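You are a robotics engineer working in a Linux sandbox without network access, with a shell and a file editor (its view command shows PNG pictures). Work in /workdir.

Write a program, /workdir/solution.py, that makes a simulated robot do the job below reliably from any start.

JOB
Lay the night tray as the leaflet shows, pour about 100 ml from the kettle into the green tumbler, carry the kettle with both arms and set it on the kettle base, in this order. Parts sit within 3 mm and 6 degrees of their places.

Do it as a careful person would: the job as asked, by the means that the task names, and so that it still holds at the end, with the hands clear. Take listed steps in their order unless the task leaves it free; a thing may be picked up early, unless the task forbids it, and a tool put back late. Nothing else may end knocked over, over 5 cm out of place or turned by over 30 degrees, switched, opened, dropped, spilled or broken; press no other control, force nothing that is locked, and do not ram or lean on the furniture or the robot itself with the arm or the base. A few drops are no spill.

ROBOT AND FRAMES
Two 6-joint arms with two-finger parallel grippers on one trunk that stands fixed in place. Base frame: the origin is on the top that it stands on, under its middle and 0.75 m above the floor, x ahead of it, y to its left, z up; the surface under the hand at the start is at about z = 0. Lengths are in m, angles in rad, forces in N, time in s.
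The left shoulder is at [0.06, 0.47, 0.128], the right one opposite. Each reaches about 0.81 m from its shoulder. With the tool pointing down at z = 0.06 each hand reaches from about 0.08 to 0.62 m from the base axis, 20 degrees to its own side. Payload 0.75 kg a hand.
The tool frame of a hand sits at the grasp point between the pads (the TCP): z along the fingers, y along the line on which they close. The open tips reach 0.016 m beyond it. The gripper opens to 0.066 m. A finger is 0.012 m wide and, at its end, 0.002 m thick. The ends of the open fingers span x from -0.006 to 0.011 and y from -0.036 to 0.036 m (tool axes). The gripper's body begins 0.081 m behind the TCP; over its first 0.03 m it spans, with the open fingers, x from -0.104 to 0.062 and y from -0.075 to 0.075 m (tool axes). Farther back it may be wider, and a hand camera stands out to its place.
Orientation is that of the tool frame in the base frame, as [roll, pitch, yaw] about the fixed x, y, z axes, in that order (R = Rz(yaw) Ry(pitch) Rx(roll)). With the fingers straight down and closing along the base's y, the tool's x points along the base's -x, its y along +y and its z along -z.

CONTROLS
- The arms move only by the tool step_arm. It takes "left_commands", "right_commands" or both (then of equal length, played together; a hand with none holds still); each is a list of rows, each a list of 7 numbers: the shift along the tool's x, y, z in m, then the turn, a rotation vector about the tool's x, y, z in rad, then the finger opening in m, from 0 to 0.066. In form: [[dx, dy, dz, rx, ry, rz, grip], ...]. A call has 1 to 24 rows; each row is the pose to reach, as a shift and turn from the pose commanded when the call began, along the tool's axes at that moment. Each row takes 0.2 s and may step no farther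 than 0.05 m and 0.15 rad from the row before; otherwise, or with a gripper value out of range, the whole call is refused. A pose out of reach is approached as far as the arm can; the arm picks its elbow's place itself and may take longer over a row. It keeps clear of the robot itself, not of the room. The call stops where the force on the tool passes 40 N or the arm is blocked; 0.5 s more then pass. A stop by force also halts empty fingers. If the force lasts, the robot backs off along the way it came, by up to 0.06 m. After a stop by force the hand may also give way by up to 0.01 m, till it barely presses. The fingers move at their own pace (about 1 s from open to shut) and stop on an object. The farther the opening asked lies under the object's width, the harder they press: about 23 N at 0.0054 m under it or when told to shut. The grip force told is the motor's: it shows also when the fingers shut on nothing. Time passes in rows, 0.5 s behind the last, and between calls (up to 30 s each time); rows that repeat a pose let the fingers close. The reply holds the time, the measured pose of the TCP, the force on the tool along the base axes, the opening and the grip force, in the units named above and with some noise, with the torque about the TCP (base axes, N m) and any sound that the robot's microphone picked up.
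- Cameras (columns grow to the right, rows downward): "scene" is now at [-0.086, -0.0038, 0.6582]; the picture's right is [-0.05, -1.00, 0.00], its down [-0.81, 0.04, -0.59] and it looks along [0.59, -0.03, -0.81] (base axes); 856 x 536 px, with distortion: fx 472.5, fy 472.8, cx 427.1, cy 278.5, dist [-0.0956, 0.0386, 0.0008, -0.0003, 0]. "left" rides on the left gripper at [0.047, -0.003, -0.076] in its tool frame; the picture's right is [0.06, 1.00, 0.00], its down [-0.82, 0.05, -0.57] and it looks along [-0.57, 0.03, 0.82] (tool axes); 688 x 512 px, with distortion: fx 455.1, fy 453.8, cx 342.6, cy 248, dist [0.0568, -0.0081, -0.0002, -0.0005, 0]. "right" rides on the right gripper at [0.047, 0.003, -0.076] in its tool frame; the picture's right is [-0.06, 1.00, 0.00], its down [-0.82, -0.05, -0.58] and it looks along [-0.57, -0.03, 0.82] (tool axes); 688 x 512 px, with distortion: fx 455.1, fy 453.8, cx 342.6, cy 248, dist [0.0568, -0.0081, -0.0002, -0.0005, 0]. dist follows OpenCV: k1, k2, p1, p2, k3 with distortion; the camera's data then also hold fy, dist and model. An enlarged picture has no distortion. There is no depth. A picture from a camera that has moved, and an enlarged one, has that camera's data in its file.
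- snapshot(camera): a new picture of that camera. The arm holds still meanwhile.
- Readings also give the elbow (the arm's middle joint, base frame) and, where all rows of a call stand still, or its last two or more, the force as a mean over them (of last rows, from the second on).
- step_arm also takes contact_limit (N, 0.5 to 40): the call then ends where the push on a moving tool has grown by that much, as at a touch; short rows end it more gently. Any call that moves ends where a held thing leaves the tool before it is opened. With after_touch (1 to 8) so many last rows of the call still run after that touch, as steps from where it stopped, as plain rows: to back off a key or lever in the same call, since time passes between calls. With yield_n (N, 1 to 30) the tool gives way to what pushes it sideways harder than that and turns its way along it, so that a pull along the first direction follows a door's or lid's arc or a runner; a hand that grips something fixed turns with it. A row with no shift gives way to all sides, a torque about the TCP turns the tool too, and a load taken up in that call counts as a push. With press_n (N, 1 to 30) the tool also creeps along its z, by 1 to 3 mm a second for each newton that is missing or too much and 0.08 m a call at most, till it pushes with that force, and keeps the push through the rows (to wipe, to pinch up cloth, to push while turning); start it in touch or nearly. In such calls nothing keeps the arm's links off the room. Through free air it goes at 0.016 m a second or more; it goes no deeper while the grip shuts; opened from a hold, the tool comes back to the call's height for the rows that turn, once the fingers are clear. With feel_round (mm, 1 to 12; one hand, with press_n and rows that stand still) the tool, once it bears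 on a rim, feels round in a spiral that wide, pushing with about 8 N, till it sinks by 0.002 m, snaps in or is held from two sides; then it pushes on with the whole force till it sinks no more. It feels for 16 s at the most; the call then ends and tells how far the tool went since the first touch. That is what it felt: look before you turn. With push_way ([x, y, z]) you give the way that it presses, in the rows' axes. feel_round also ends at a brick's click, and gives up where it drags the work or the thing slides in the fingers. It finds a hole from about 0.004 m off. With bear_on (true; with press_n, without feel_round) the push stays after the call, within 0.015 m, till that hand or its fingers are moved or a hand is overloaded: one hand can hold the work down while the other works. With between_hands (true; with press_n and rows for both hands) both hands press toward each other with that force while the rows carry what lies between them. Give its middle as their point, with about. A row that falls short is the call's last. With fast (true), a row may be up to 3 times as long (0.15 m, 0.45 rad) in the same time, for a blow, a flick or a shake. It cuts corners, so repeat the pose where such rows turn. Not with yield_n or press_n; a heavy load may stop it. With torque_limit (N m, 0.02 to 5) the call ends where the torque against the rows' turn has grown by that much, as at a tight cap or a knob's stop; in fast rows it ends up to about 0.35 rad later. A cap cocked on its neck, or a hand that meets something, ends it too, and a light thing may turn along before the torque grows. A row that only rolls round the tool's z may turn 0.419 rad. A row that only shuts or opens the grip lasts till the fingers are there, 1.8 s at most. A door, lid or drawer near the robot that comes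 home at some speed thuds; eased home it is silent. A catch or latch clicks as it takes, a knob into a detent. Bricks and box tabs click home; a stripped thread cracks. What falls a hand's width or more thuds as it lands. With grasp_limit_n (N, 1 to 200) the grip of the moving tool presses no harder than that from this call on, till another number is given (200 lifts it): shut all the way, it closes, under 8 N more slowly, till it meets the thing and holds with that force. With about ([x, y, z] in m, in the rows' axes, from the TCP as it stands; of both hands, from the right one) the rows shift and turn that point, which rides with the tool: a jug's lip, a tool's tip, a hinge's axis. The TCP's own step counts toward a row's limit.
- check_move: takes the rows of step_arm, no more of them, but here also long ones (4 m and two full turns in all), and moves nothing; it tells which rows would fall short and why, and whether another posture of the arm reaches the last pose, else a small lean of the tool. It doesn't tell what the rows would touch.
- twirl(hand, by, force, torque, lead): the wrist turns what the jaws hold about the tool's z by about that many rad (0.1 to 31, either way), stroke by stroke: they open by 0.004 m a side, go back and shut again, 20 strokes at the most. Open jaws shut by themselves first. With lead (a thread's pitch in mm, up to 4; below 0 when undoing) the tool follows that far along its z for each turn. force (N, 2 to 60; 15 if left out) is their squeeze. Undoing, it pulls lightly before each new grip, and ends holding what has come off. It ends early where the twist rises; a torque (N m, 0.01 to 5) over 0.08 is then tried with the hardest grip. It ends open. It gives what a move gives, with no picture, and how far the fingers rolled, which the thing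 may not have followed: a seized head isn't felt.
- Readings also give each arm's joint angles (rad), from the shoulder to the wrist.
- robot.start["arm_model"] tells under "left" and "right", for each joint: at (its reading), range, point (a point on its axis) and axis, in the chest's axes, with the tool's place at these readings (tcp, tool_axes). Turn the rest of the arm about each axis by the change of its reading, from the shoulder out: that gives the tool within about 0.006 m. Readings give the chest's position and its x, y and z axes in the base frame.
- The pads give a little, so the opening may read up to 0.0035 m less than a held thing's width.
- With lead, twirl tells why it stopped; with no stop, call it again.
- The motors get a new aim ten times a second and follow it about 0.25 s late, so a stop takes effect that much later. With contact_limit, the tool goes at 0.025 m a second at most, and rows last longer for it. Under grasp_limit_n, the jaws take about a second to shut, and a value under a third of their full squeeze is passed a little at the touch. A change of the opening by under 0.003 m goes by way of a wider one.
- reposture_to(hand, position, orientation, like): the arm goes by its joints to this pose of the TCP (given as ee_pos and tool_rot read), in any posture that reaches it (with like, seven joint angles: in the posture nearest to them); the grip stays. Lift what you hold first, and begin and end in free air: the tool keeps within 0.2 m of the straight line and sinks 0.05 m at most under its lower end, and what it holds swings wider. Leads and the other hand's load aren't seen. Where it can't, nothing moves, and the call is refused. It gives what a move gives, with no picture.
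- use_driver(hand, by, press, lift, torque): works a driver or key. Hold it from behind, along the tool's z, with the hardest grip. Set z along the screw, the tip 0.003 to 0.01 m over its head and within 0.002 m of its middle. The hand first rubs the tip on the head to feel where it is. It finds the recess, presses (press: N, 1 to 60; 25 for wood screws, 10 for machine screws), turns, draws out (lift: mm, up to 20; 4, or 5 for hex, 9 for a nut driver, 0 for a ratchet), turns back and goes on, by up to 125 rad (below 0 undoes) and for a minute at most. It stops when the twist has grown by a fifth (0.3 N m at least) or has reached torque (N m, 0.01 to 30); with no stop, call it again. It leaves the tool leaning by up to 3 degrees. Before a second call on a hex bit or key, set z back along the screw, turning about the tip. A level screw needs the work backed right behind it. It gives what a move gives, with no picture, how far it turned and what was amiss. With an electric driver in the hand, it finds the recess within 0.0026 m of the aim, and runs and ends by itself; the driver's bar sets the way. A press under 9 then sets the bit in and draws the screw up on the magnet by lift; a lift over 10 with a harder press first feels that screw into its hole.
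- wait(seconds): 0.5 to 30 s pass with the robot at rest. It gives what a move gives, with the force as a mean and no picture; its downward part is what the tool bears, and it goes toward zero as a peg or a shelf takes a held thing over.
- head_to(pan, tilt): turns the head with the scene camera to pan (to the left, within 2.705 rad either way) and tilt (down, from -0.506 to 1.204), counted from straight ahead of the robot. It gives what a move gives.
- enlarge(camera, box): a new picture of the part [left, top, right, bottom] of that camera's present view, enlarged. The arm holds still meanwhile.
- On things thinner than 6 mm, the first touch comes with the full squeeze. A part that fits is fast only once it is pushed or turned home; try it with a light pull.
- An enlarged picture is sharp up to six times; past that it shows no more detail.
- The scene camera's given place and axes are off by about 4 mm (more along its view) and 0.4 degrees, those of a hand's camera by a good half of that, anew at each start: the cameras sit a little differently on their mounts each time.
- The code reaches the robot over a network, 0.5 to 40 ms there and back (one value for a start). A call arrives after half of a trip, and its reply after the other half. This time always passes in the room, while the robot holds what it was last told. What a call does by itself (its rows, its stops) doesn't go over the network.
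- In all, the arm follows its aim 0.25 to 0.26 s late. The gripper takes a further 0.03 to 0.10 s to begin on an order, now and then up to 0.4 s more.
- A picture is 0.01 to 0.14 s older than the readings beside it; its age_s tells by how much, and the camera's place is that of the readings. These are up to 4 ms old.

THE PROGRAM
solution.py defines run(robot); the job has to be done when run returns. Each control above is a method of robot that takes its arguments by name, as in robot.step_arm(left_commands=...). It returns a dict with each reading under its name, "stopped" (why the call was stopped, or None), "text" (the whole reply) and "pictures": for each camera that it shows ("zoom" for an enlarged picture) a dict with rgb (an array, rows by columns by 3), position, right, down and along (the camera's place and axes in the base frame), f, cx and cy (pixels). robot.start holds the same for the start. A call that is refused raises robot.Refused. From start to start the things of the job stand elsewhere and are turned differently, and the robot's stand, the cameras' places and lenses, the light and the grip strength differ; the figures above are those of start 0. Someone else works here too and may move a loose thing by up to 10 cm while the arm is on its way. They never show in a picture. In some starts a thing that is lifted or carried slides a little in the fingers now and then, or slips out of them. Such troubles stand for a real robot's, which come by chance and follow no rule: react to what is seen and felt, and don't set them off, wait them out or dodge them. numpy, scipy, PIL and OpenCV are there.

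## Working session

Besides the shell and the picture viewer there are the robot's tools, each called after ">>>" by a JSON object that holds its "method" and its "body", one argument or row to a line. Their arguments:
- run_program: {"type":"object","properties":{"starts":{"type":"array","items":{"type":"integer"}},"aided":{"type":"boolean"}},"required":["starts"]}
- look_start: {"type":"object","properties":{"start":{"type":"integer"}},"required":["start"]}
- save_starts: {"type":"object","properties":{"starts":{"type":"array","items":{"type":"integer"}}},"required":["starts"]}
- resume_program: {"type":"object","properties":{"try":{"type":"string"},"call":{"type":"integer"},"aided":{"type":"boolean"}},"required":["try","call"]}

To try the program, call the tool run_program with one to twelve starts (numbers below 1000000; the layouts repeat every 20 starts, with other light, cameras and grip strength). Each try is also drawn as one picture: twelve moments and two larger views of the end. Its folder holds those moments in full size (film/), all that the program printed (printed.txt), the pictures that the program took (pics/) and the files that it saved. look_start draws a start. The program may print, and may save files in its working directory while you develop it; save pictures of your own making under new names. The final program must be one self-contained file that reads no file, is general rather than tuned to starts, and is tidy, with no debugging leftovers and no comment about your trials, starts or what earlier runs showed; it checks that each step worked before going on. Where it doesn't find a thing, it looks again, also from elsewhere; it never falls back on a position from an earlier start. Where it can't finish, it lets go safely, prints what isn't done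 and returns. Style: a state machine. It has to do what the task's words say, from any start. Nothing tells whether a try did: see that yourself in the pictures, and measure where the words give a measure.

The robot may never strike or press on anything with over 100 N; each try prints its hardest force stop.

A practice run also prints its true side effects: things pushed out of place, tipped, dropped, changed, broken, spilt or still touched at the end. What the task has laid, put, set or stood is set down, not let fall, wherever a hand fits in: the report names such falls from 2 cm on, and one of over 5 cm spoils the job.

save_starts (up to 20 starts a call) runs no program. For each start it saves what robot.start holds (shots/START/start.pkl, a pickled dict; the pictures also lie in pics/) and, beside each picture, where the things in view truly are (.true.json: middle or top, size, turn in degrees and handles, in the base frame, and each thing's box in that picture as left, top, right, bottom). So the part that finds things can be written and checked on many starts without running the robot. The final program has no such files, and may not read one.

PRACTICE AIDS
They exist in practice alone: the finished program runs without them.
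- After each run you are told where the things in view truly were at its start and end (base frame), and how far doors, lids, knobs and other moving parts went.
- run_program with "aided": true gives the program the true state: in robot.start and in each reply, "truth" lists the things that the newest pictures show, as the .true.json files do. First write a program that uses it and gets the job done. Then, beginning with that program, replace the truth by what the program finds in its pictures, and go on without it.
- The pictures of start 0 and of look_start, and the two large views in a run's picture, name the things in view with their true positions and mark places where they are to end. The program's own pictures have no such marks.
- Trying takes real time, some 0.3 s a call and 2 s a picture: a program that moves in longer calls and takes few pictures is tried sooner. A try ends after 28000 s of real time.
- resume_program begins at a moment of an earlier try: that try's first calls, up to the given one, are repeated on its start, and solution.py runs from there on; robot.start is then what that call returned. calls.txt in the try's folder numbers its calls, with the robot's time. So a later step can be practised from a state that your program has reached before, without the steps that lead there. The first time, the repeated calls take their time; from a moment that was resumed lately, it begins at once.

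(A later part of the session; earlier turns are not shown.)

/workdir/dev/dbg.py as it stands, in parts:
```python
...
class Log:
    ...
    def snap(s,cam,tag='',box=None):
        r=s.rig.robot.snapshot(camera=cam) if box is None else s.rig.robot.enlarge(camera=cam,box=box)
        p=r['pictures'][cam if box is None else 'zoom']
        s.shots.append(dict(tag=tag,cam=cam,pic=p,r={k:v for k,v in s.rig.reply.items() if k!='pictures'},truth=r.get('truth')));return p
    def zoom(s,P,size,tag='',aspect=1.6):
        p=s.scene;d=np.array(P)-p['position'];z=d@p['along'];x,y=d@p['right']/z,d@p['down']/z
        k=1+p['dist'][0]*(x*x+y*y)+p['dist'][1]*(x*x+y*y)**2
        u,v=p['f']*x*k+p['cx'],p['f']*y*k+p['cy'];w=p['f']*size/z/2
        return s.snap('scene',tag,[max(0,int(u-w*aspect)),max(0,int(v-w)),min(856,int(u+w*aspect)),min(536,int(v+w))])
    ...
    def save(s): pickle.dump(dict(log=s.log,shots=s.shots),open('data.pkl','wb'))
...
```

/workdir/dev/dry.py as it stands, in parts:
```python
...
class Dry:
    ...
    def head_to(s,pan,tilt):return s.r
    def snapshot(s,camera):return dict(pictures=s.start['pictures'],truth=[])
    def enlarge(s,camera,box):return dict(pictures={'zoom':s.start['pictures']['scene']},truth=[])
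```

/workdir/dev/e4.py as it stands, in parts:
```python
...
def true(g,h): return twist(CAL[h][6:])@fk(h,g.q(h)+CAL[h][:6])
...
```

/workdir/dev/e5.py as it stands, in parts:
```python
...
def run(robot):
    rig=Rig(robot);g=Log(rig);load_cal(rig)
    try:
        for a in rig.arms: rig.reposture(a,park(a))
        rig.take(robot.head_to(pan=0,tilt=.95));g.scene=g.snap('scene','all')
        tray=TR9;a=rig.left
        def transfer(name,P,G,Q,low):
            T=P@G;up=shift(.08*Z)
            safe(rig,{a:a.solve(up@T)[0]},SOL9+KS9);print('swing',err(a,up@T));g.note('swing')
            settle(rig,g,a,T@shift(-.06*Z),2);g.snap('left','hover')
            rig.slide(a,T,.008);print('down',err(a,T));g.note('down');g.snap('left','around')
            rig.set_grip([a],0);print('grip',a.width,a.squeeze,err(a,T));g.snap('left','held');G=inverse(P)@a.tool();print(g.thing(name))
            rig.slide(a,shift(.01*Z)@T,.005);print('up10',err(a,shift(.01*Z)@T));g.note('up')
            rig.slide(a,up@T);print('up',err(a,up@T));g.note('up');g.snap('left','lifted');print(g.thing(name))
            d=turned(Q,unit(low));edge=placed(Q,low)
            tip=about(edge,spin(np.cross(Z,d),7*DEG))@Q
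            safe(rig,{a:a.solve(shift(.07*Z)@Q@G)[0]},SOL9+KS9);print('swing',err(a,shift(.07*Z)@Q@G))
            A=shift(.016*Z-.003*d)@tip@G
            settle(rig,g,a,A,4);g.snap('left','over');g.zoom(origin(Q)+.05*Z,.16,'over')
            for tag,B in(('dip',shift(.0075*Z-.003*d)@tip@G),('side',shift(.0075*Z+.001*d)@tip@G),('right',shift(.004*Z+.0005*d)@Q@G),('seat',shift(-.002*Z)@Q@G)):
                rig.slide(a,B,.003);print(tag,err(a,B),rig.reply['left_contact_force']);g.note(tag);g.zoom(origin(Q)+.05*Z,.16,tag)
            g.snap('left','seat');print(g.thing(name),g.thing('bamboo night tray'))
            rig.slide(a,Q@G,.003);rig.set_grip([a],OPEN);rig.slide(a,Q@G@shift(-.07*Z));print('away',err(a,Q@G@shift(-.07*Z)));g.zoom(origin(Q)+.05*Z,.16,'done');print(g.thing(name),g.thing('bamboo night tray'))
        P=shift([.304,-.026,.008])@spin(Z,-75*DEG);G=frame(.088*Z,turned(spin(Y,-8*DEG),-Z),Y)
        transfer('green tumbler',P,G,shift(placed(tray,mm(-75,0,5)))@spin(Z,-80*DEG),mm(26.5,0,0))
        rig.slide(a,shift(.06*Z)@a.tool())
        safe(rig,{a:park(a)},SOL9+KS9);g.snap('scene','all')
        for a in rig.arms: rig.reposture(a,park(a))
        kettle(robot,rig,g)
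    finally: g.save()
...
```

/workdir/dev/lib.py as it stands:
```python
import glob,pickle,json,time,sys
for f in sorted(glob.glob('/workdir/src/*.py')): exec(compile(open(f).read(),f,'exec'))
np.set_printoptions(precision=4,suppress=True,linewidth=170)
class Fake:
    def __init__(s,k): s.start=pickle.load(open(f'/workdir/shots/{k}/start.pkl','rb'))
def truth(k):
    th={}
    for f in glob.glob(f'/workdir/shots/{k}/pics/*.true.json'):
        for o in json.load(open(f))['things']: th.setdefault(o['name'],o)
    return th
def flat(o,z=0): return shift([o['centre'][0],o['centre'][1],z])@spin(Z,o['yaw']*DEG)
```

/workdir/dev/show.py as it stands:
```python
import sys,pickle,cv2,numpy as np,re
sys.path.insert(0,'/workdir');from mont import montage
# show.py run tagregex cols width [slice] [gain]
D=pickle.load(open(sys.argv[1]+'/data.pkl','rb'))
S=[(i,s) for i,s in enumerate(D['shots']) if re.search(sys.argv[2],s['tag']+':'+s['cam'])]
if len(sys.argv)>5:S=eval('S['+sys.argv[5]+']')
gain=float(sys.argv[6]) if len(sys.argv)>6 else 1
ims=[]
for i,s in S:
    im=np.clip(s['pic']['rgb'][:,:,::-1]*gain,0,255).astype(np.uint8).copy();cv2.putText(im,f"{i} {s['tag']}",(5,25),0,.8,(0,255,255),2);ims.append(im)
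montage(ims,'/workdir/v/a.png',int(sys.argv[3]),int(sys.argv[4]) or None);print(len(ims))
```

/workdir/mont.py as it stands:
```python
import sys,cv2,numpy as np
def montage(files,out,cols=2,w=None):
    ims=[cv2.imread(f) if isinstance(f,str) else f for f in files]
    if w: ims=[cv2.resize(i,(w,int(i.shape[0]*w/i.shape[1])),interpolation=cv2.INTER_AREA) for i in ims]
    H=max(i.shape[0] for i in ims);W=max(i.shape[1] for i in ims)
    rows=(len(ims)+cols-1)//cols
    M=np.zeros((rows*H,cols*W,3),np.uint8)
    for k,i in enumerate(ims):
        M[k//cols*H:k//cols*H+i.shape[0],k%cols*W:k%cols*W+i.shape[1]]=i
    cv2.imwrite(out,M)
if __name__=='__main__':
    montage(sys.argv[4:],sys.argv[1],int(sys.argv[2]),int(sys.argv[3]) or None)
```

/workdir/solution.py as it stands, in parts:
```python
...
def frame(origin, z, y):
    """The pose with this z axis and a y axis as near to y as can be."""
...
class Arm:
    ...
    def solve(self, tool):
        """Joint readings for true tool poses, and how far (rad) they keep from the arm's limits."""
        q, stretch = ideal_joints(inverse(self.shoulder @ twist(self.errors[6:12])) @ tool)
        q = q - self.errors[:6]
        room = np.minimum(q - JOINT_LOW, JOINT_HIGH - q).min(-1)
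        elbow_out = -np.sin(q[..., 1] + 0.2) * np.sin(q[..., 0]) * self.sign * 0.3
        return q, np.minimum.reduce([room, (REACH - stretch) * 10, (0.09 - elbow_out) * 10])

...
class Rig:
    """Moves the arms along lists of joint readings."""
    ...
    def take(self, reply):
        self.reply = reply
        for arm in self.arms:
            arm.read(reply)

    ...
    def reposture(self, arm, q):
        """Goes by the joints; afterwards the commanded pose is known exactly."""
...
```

```bash
cd /workdir
cat dev/vis.py; python - <<'E'
import pickle,cv2,numpy as np,sys
from mont import montage
D=pickle.load(open('runs/010_start9/data.pkl','rb'))
I=[cv2.GaussianBlur(s['pic']['rgb'][60:480,270:650].astype(np.float32),(0,0),2) for s in D['shots']]
ims=[np.clip(128+(I[k]-I[0])[:,:,::-1]*6,0,255).astype(np.uint8) for k in range(1,9)]
montage(ims,'v/a.png',4,None)
E
```

```text
from base import *
class Cam:
    def __init__(s,pic,T=None):
        s.rgb=pic['rgb'];s.f=np.array([pic['f'],pic.get('fy',pic['f'])]);s.c=np.array([pic['cx'],pic['cy']]);s.dist=pic.get('dist')
        R=np.array([pic['right'],pic['down'],pic['along']]).T;u,_,v=np.linalg.svd(R);s.T=pose(u@v,pic['position']) if T is None else T
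    def pix(s,C):
        z=np.maximum(C[...,2],1e-3);x=C[...,0]/z;y=C[...,1]/z
        if s.dist is not None:
            k1,k2,p1,p2,k3=s.dist;r=np.minimum(x*x+y*y,3);k=1+r*(k1+r*(k2+r*k3))
            x,y=x*k+2*p1*x*y+p2*(r+2*x*x),y*k+p1*(r+2*y*y)+2*p2*x*y
        return np.stack([x,y],-1)*s.f+s.c
    def proj(s,P): return s.pix((np.asarray(P)-s.T[:3,3])@s.T[:3,:3])
    def ray(s,uv):
        uv=np.asarray(uv,float).reshape(-1,1,2);K=np.array([[s.f[0],0,s.c[0]],[0,s.f[1],s.c[1]],[0,0,1]])
        n=cv2.undistortPoints(uv,K,s.dist if s.dist is not None else np.zeros(5))[:,0];return np.c_[n,np.ones(len(n))]@s.T[:3,:3].T
    def onz(s,uv,z):
        d=s.ray(uv);return s.T[:3,3]+d*((z-s.T[2,3])/d[:,2])[:,None]
def app(T,P): return P@T[:3,:3].T+T[:3,3]
def twist(x): return pose(rmat(x[3:6]),x[:3])
def rrect(cx,cy,w,h,r,z,step=.004):
    P=[];N=[]
    for k,(sx,sy) in enumerate([(1,1),(-1,1),(-1,-1),(1,-1)]):
        c=np.array([cx+sx*(w/2-r),cy+sy*(h/2-r)]);m=8 if r>.003 else 0
        for a in (k+(np.arange(m)+.5)/max(m,1))*math.pi/2:P.append(c+r*np.array([math.cos(a),math.sin(a)]));N.append([math.cos(a),math.sin(a)])
        a=(k+1)*math.pi/2;n=np.array([math.cos(a),math.sin(a)]);L=(w if k%2==0 else h)-2*r;m=step if isinstance(step,int) else int(L/step)
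        if L>1e-6:
            for t in (np.arange(m)+.5)/max(m,1):P.append(c+r*n+np.array([-n[1],n[0]])*L*(.04+.92*t));N.append(n)
    P=np.array(P);N=np.array(N);return np.c_[P,np.full(len(P),z)],np.c_[N,np.zeros(len(N))]
def ring(cx,cy,r,z,m=36):
    a=np.arange(m)*2*math.pi/m;N=np.c_[np.cos(a),np.sin(a),0*a];return N*r+[cx,cy,z],N
def search(img,uv,n,R,pol):
    """img float gray/colour; returns offset, strength"""
    t=np.arange(-R-1,R+1.01,.5);tn=np.c_[-n[:,1],n[:,0]];S=0
    for o in(-1.5,0,1.5):
        X=(uv[:,None]+n[:,None]*t[None,:,None]+tn[:,None]*o).astype(np.float32);S=S+cv2.remap(img,X[...,0],X[...,1],cv2.INTER_LINEAR,borderMode=cv2.BORDER_REPLICATE)/3
    G=S[:,2:]-S[:,:-2];t=t[1:-1]
    if G.ndim==3:G=np.linalg.norm(G,axis=2)
    else:G=np.where(pol[:,None]==0,abs(G),G*pol[:,None])
    k=np.clip((G*np.exp(-.5*(t/R)**2)).argmax(1),1,len(t)-2);i=np.arange(len(k));a,b,c=G[i,k-1],G[i,k],G[i,k+1]
    return t[k]+.5*np.clip(.5*(a-c)/np.minimum(a-2*b+c,-1e-6),-1,1),b
def draw(cam,P,col=(0,255,0),im=None,sc=1,gain=1.5):
    if im is None:im=cv2.resize(np.clip(cam.rgb[:,:,::-1]*gain,0,255).astype(np.uint8),None,fx=sc,fy=sc,interpolation=cv2.INTER_CUBIC)
    for u in (cam.proj(P)+.5)*sc-.5:
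        if abs(u).max()<1e4:cv2.circle(im,(int(u[0]*16),int(u[1]*16)),18,col,-1,cv2.LINE_AA,4)
    return im
def gray(cam,s=.8): return cv2.GaussianBlur(np.log(cam.rgb.astype(np.float32)@np.float32([.5,.4,.1])+12),(0,0),s)
def fit(x0,model,cams,sig,Rs,imgs=None,verbose=False,masks=None):
    """model(x)-> list per cam of (P world, D tangent world, pol, vis)"""
    x=np.array(x0,float);imgs=imgs or [gray(c) for c in cams];sig=np.array(sig,float)
    for R in Rs:
        M=model(x);obs=[]
        for j,(c,im,(P,D,pol,vis)) in enumerate(zip(cams,imgs,M)):
            uv=c.proj(P);t=c.proj(P+D*1e-4)-uv;t/=np.linalg.norm(t,axis=1)[:,None]+1e-12;n=np.c_[-t[:,1],t[:,0]]
            h,w=im.shape[:2];ok=vis&(uv[:,0]>3)&(uv[:,0]<w-4)&(uv[:,1]>3)&(uv[:,1]<h-4)
            if masks is not None and masks[j] is not None: ok&=~masks[j][np.clip(uv[:,1],0,h-1).astype(int),np.clip(uv[:,0],0,w-1).astype(int)]
            o,s=search(im,uv[ok],n[ok],R,pol[ok]);obs.append((ok,uv[ok]+n[ok]*o[:,None],n[ok],np.clip(s/.06,0,1)))
        W=np.concatenate([o[3] for o in obs])
        def res(x): return np.concatenate([((c.proj(m[0][o[0]])-o[1])*o[2]).sum(1) for c,m,o in zip(cams,model(x),obs)])
        r=res(x);J=np.array([(res(x+np.eye(len(x))[k]*1e-5)-r)/1e-5 for k in range(len(x))]).T;d=np.zeros(len(x))
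        for it in range(8):
            e=r+J@d;s=max(.3,R/(2+it));w=W/(1+(e/s)**2)**2/max(1,s)**2
            H=J.T@(J*w[:,None])+np.diag(sig**-2.);d=-np.linalg.solve(H,J.T@(w*r)+(x-x0)/sig**2)
        x=x+d
    e=r+J@d
    return x,((abs(e)<.7)*W).sum()/len(e),np.median(abs(e)),np.sqrt(np.diag(np.linalg.inv(H))),len(e)
TG=np.array([-75,0,54.5,8,24,46,85,26,41.7,50,-35,61.3,25.2,12,10,120])*1e-3
def tray_edges(g=TG):
    L=[rrect(0,0,.25,g[15],g[13],.015,14)];sg=[1]
    for z,s in((.015,-1),(.015-g[14],2)):
        L+=[ring(g[0],g[1],g[2]/2,z),rrect(g[3],g[4],g[5],g[5],0,z,8),ring(g[6],g[7],g[8]/2,z),rrect(g[9],g[10],g[11],g[12],0,z,8)];sg+=[s]*4
    P=np.vstack([l[0] for l in L]);N=np.vstack([l[1] for l in L]);k=np.concatenate([np.full(len(l[0]),s) for l,s in zip(L,sg)])
    return P,N,k
def tray_view(T,cam,E):
    P,N,k=E;Pw=app(T,P);Nw=N@T[:3,:3].T;D=np.cross(T[:3,2],Nw);v=Pw-cam.T[:3,3];v/=np.linalg.norm(v,axis=1)[:,None]
    return Pw,D,np.where(k==-1,1.,-1.),(k!=2)|((Nw*v).sum(1)>.25)
```

View /workdir/v/a.png

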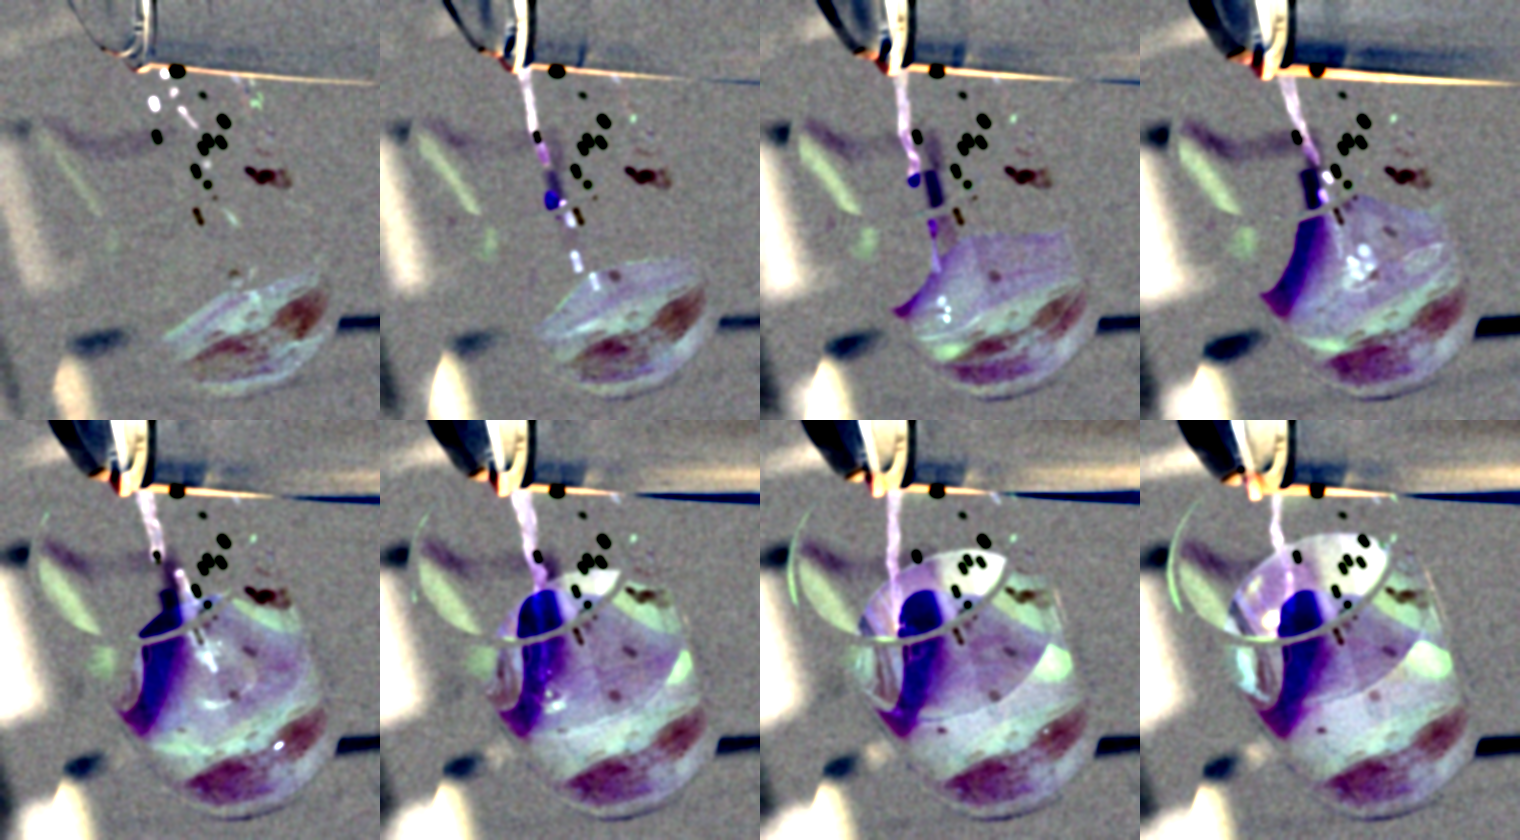

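```bash
cd /workdir
python dev/show.py runs/006_start9 '.' 5 380 20:35 1.3; cp v/a.png v/b.png; python - <<'E'
import sys;sys.path.insert(0,'dev')
from lib import *
from mont import montage
ims=[]
for k in range(20):
    p=Fake(k).start['pictures']['scene'];im=p['rgb'][:,:,::-1];th=json.load(open(glob.glob(f'shots/{k}/pics/*scene*.true.json')[0]))['things']
    row=[]
    for n in('card holder','good night card','camomile tin','mini honey jar','green tumbler'):
        o=[t for t in th if t['name']==n]
        if not o:row.append(np.zeros((90,90,3),np.uint8));continue
        b=o[0]['box'];c=((b[0]+b[2])/2,(b[1]+b[3])/2);row.append(cv2.resize(cv2.getRectSubPix(np.ascontiguousarray(im),(72,72),c),(90,90),interpolation=cv2.INTER_CUBIC))
    r=np.hstack(row);cv2.putText(r,str(k),(2,14),0,.5,(0,255,255),1);ims.append(r)
montage(ims,'v/a.png',3,None)
E
```

```text
15
```

View /workdir/v/b.png

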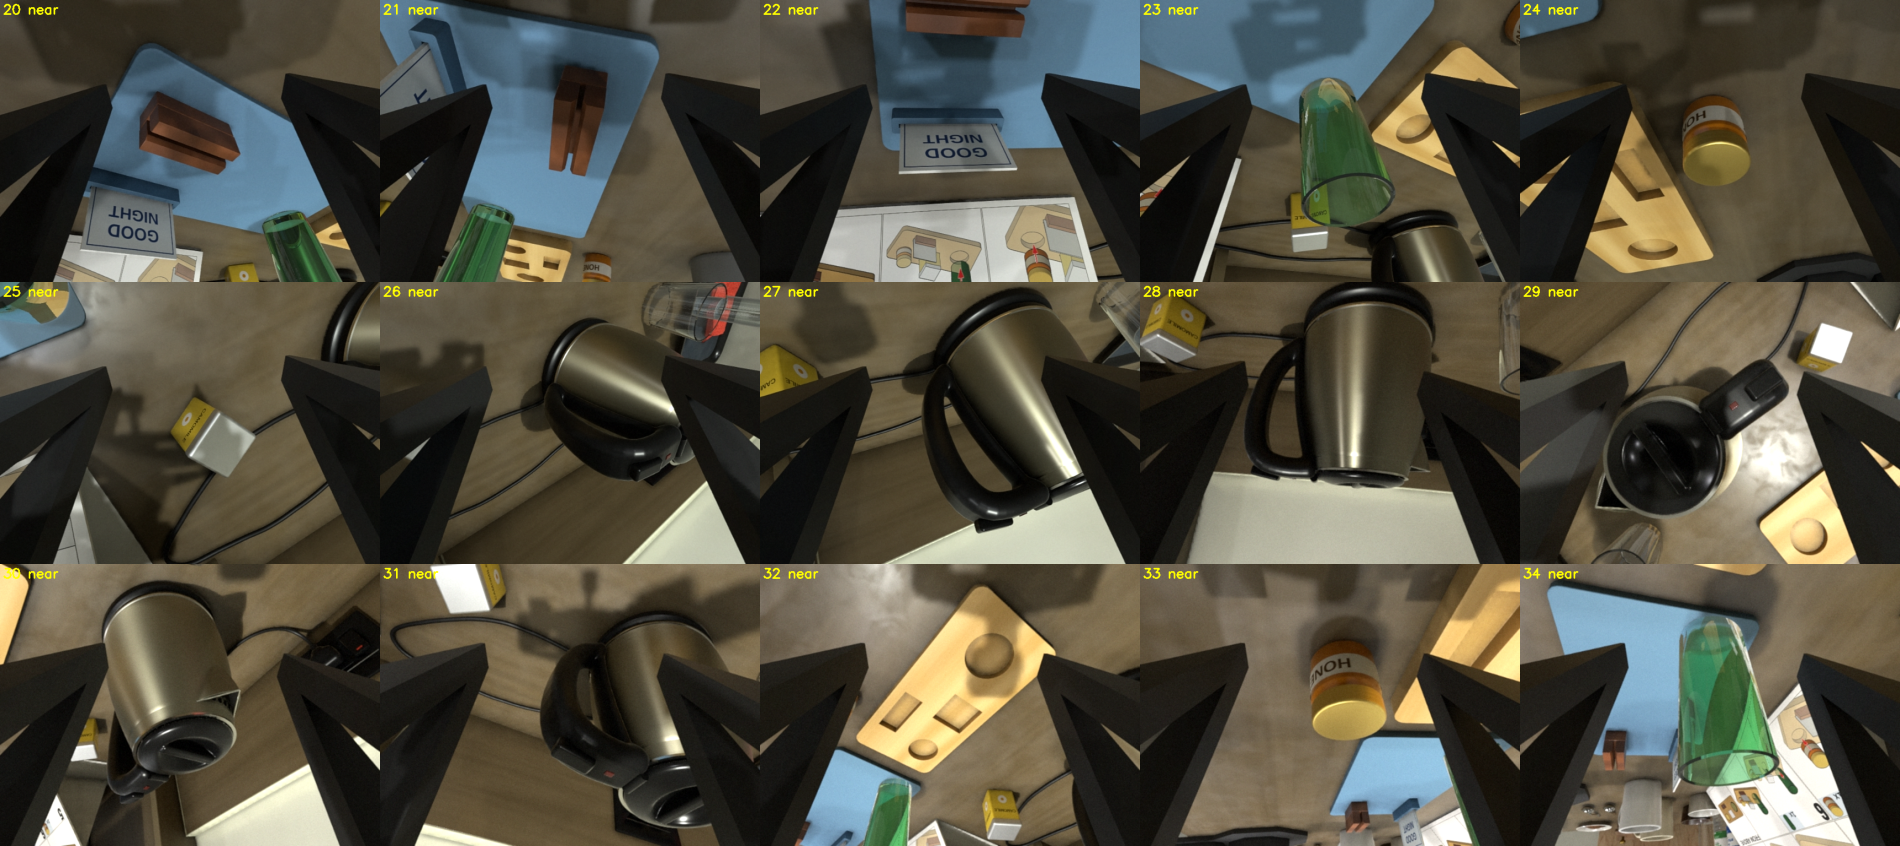

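View /workdir/v/a.png

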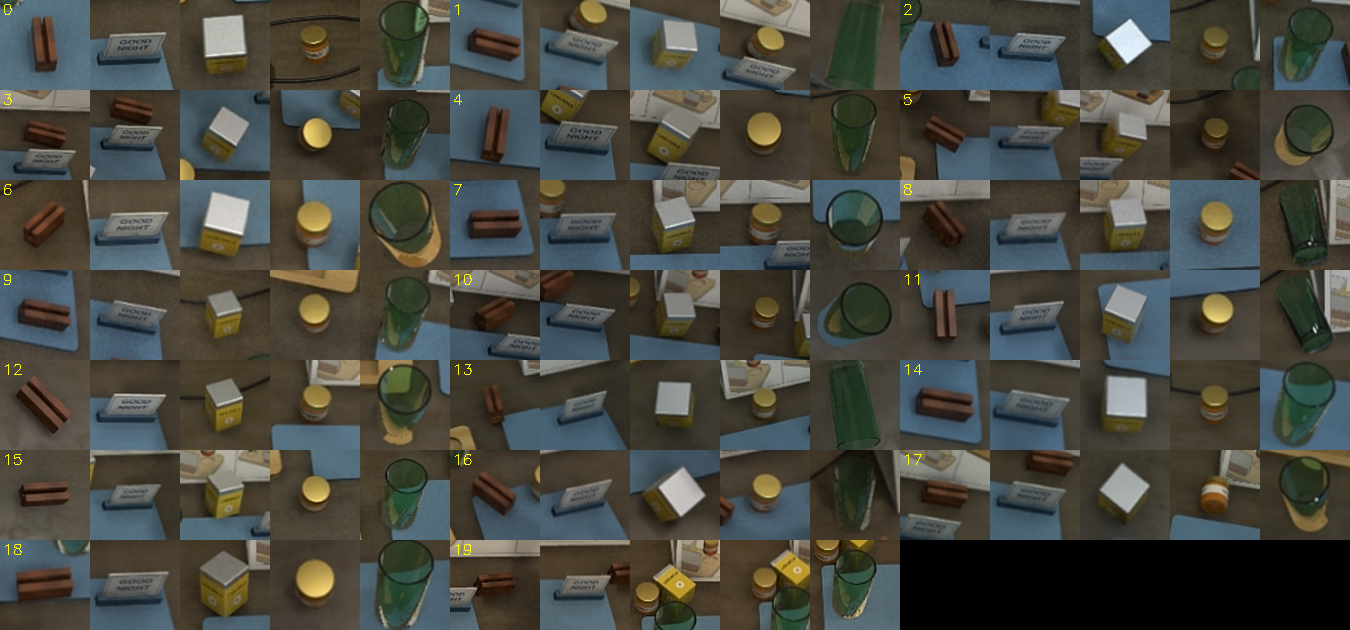

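```bash
cd /workdir && cat > dev/e7.py <<'E'

def run(robot):
    rig=Rig(robot);g=Log(rig)
    try:
        for a in rig.arms: rig.reposture(a,a.solve(frame(np.array([.22,-.38*a.sign,.33]),-Z,Y))[0])
        rig.take(robot.head_to(pan=0,tilt=.95));g.scene=g.snap('scene','all');T={o['name']:o for o in g.shots[-1]['truth']}
        for n,s in(('bamboo night tray',.2),('card holder',.14),('good night card',.14),('camomile tin',.14),('mini honey jar',.14),('green tumbler',.16),('kettle',.27)):
            if n in T:g.zoom(T[n]['centre'],s,n)
        robot.head_to(pan=2.6,tilt=-.4)
    finally:g.save()
E
cat src/*.py dev/dbg.py dev/e7.py > solution.py
```

```text
(no output)
```

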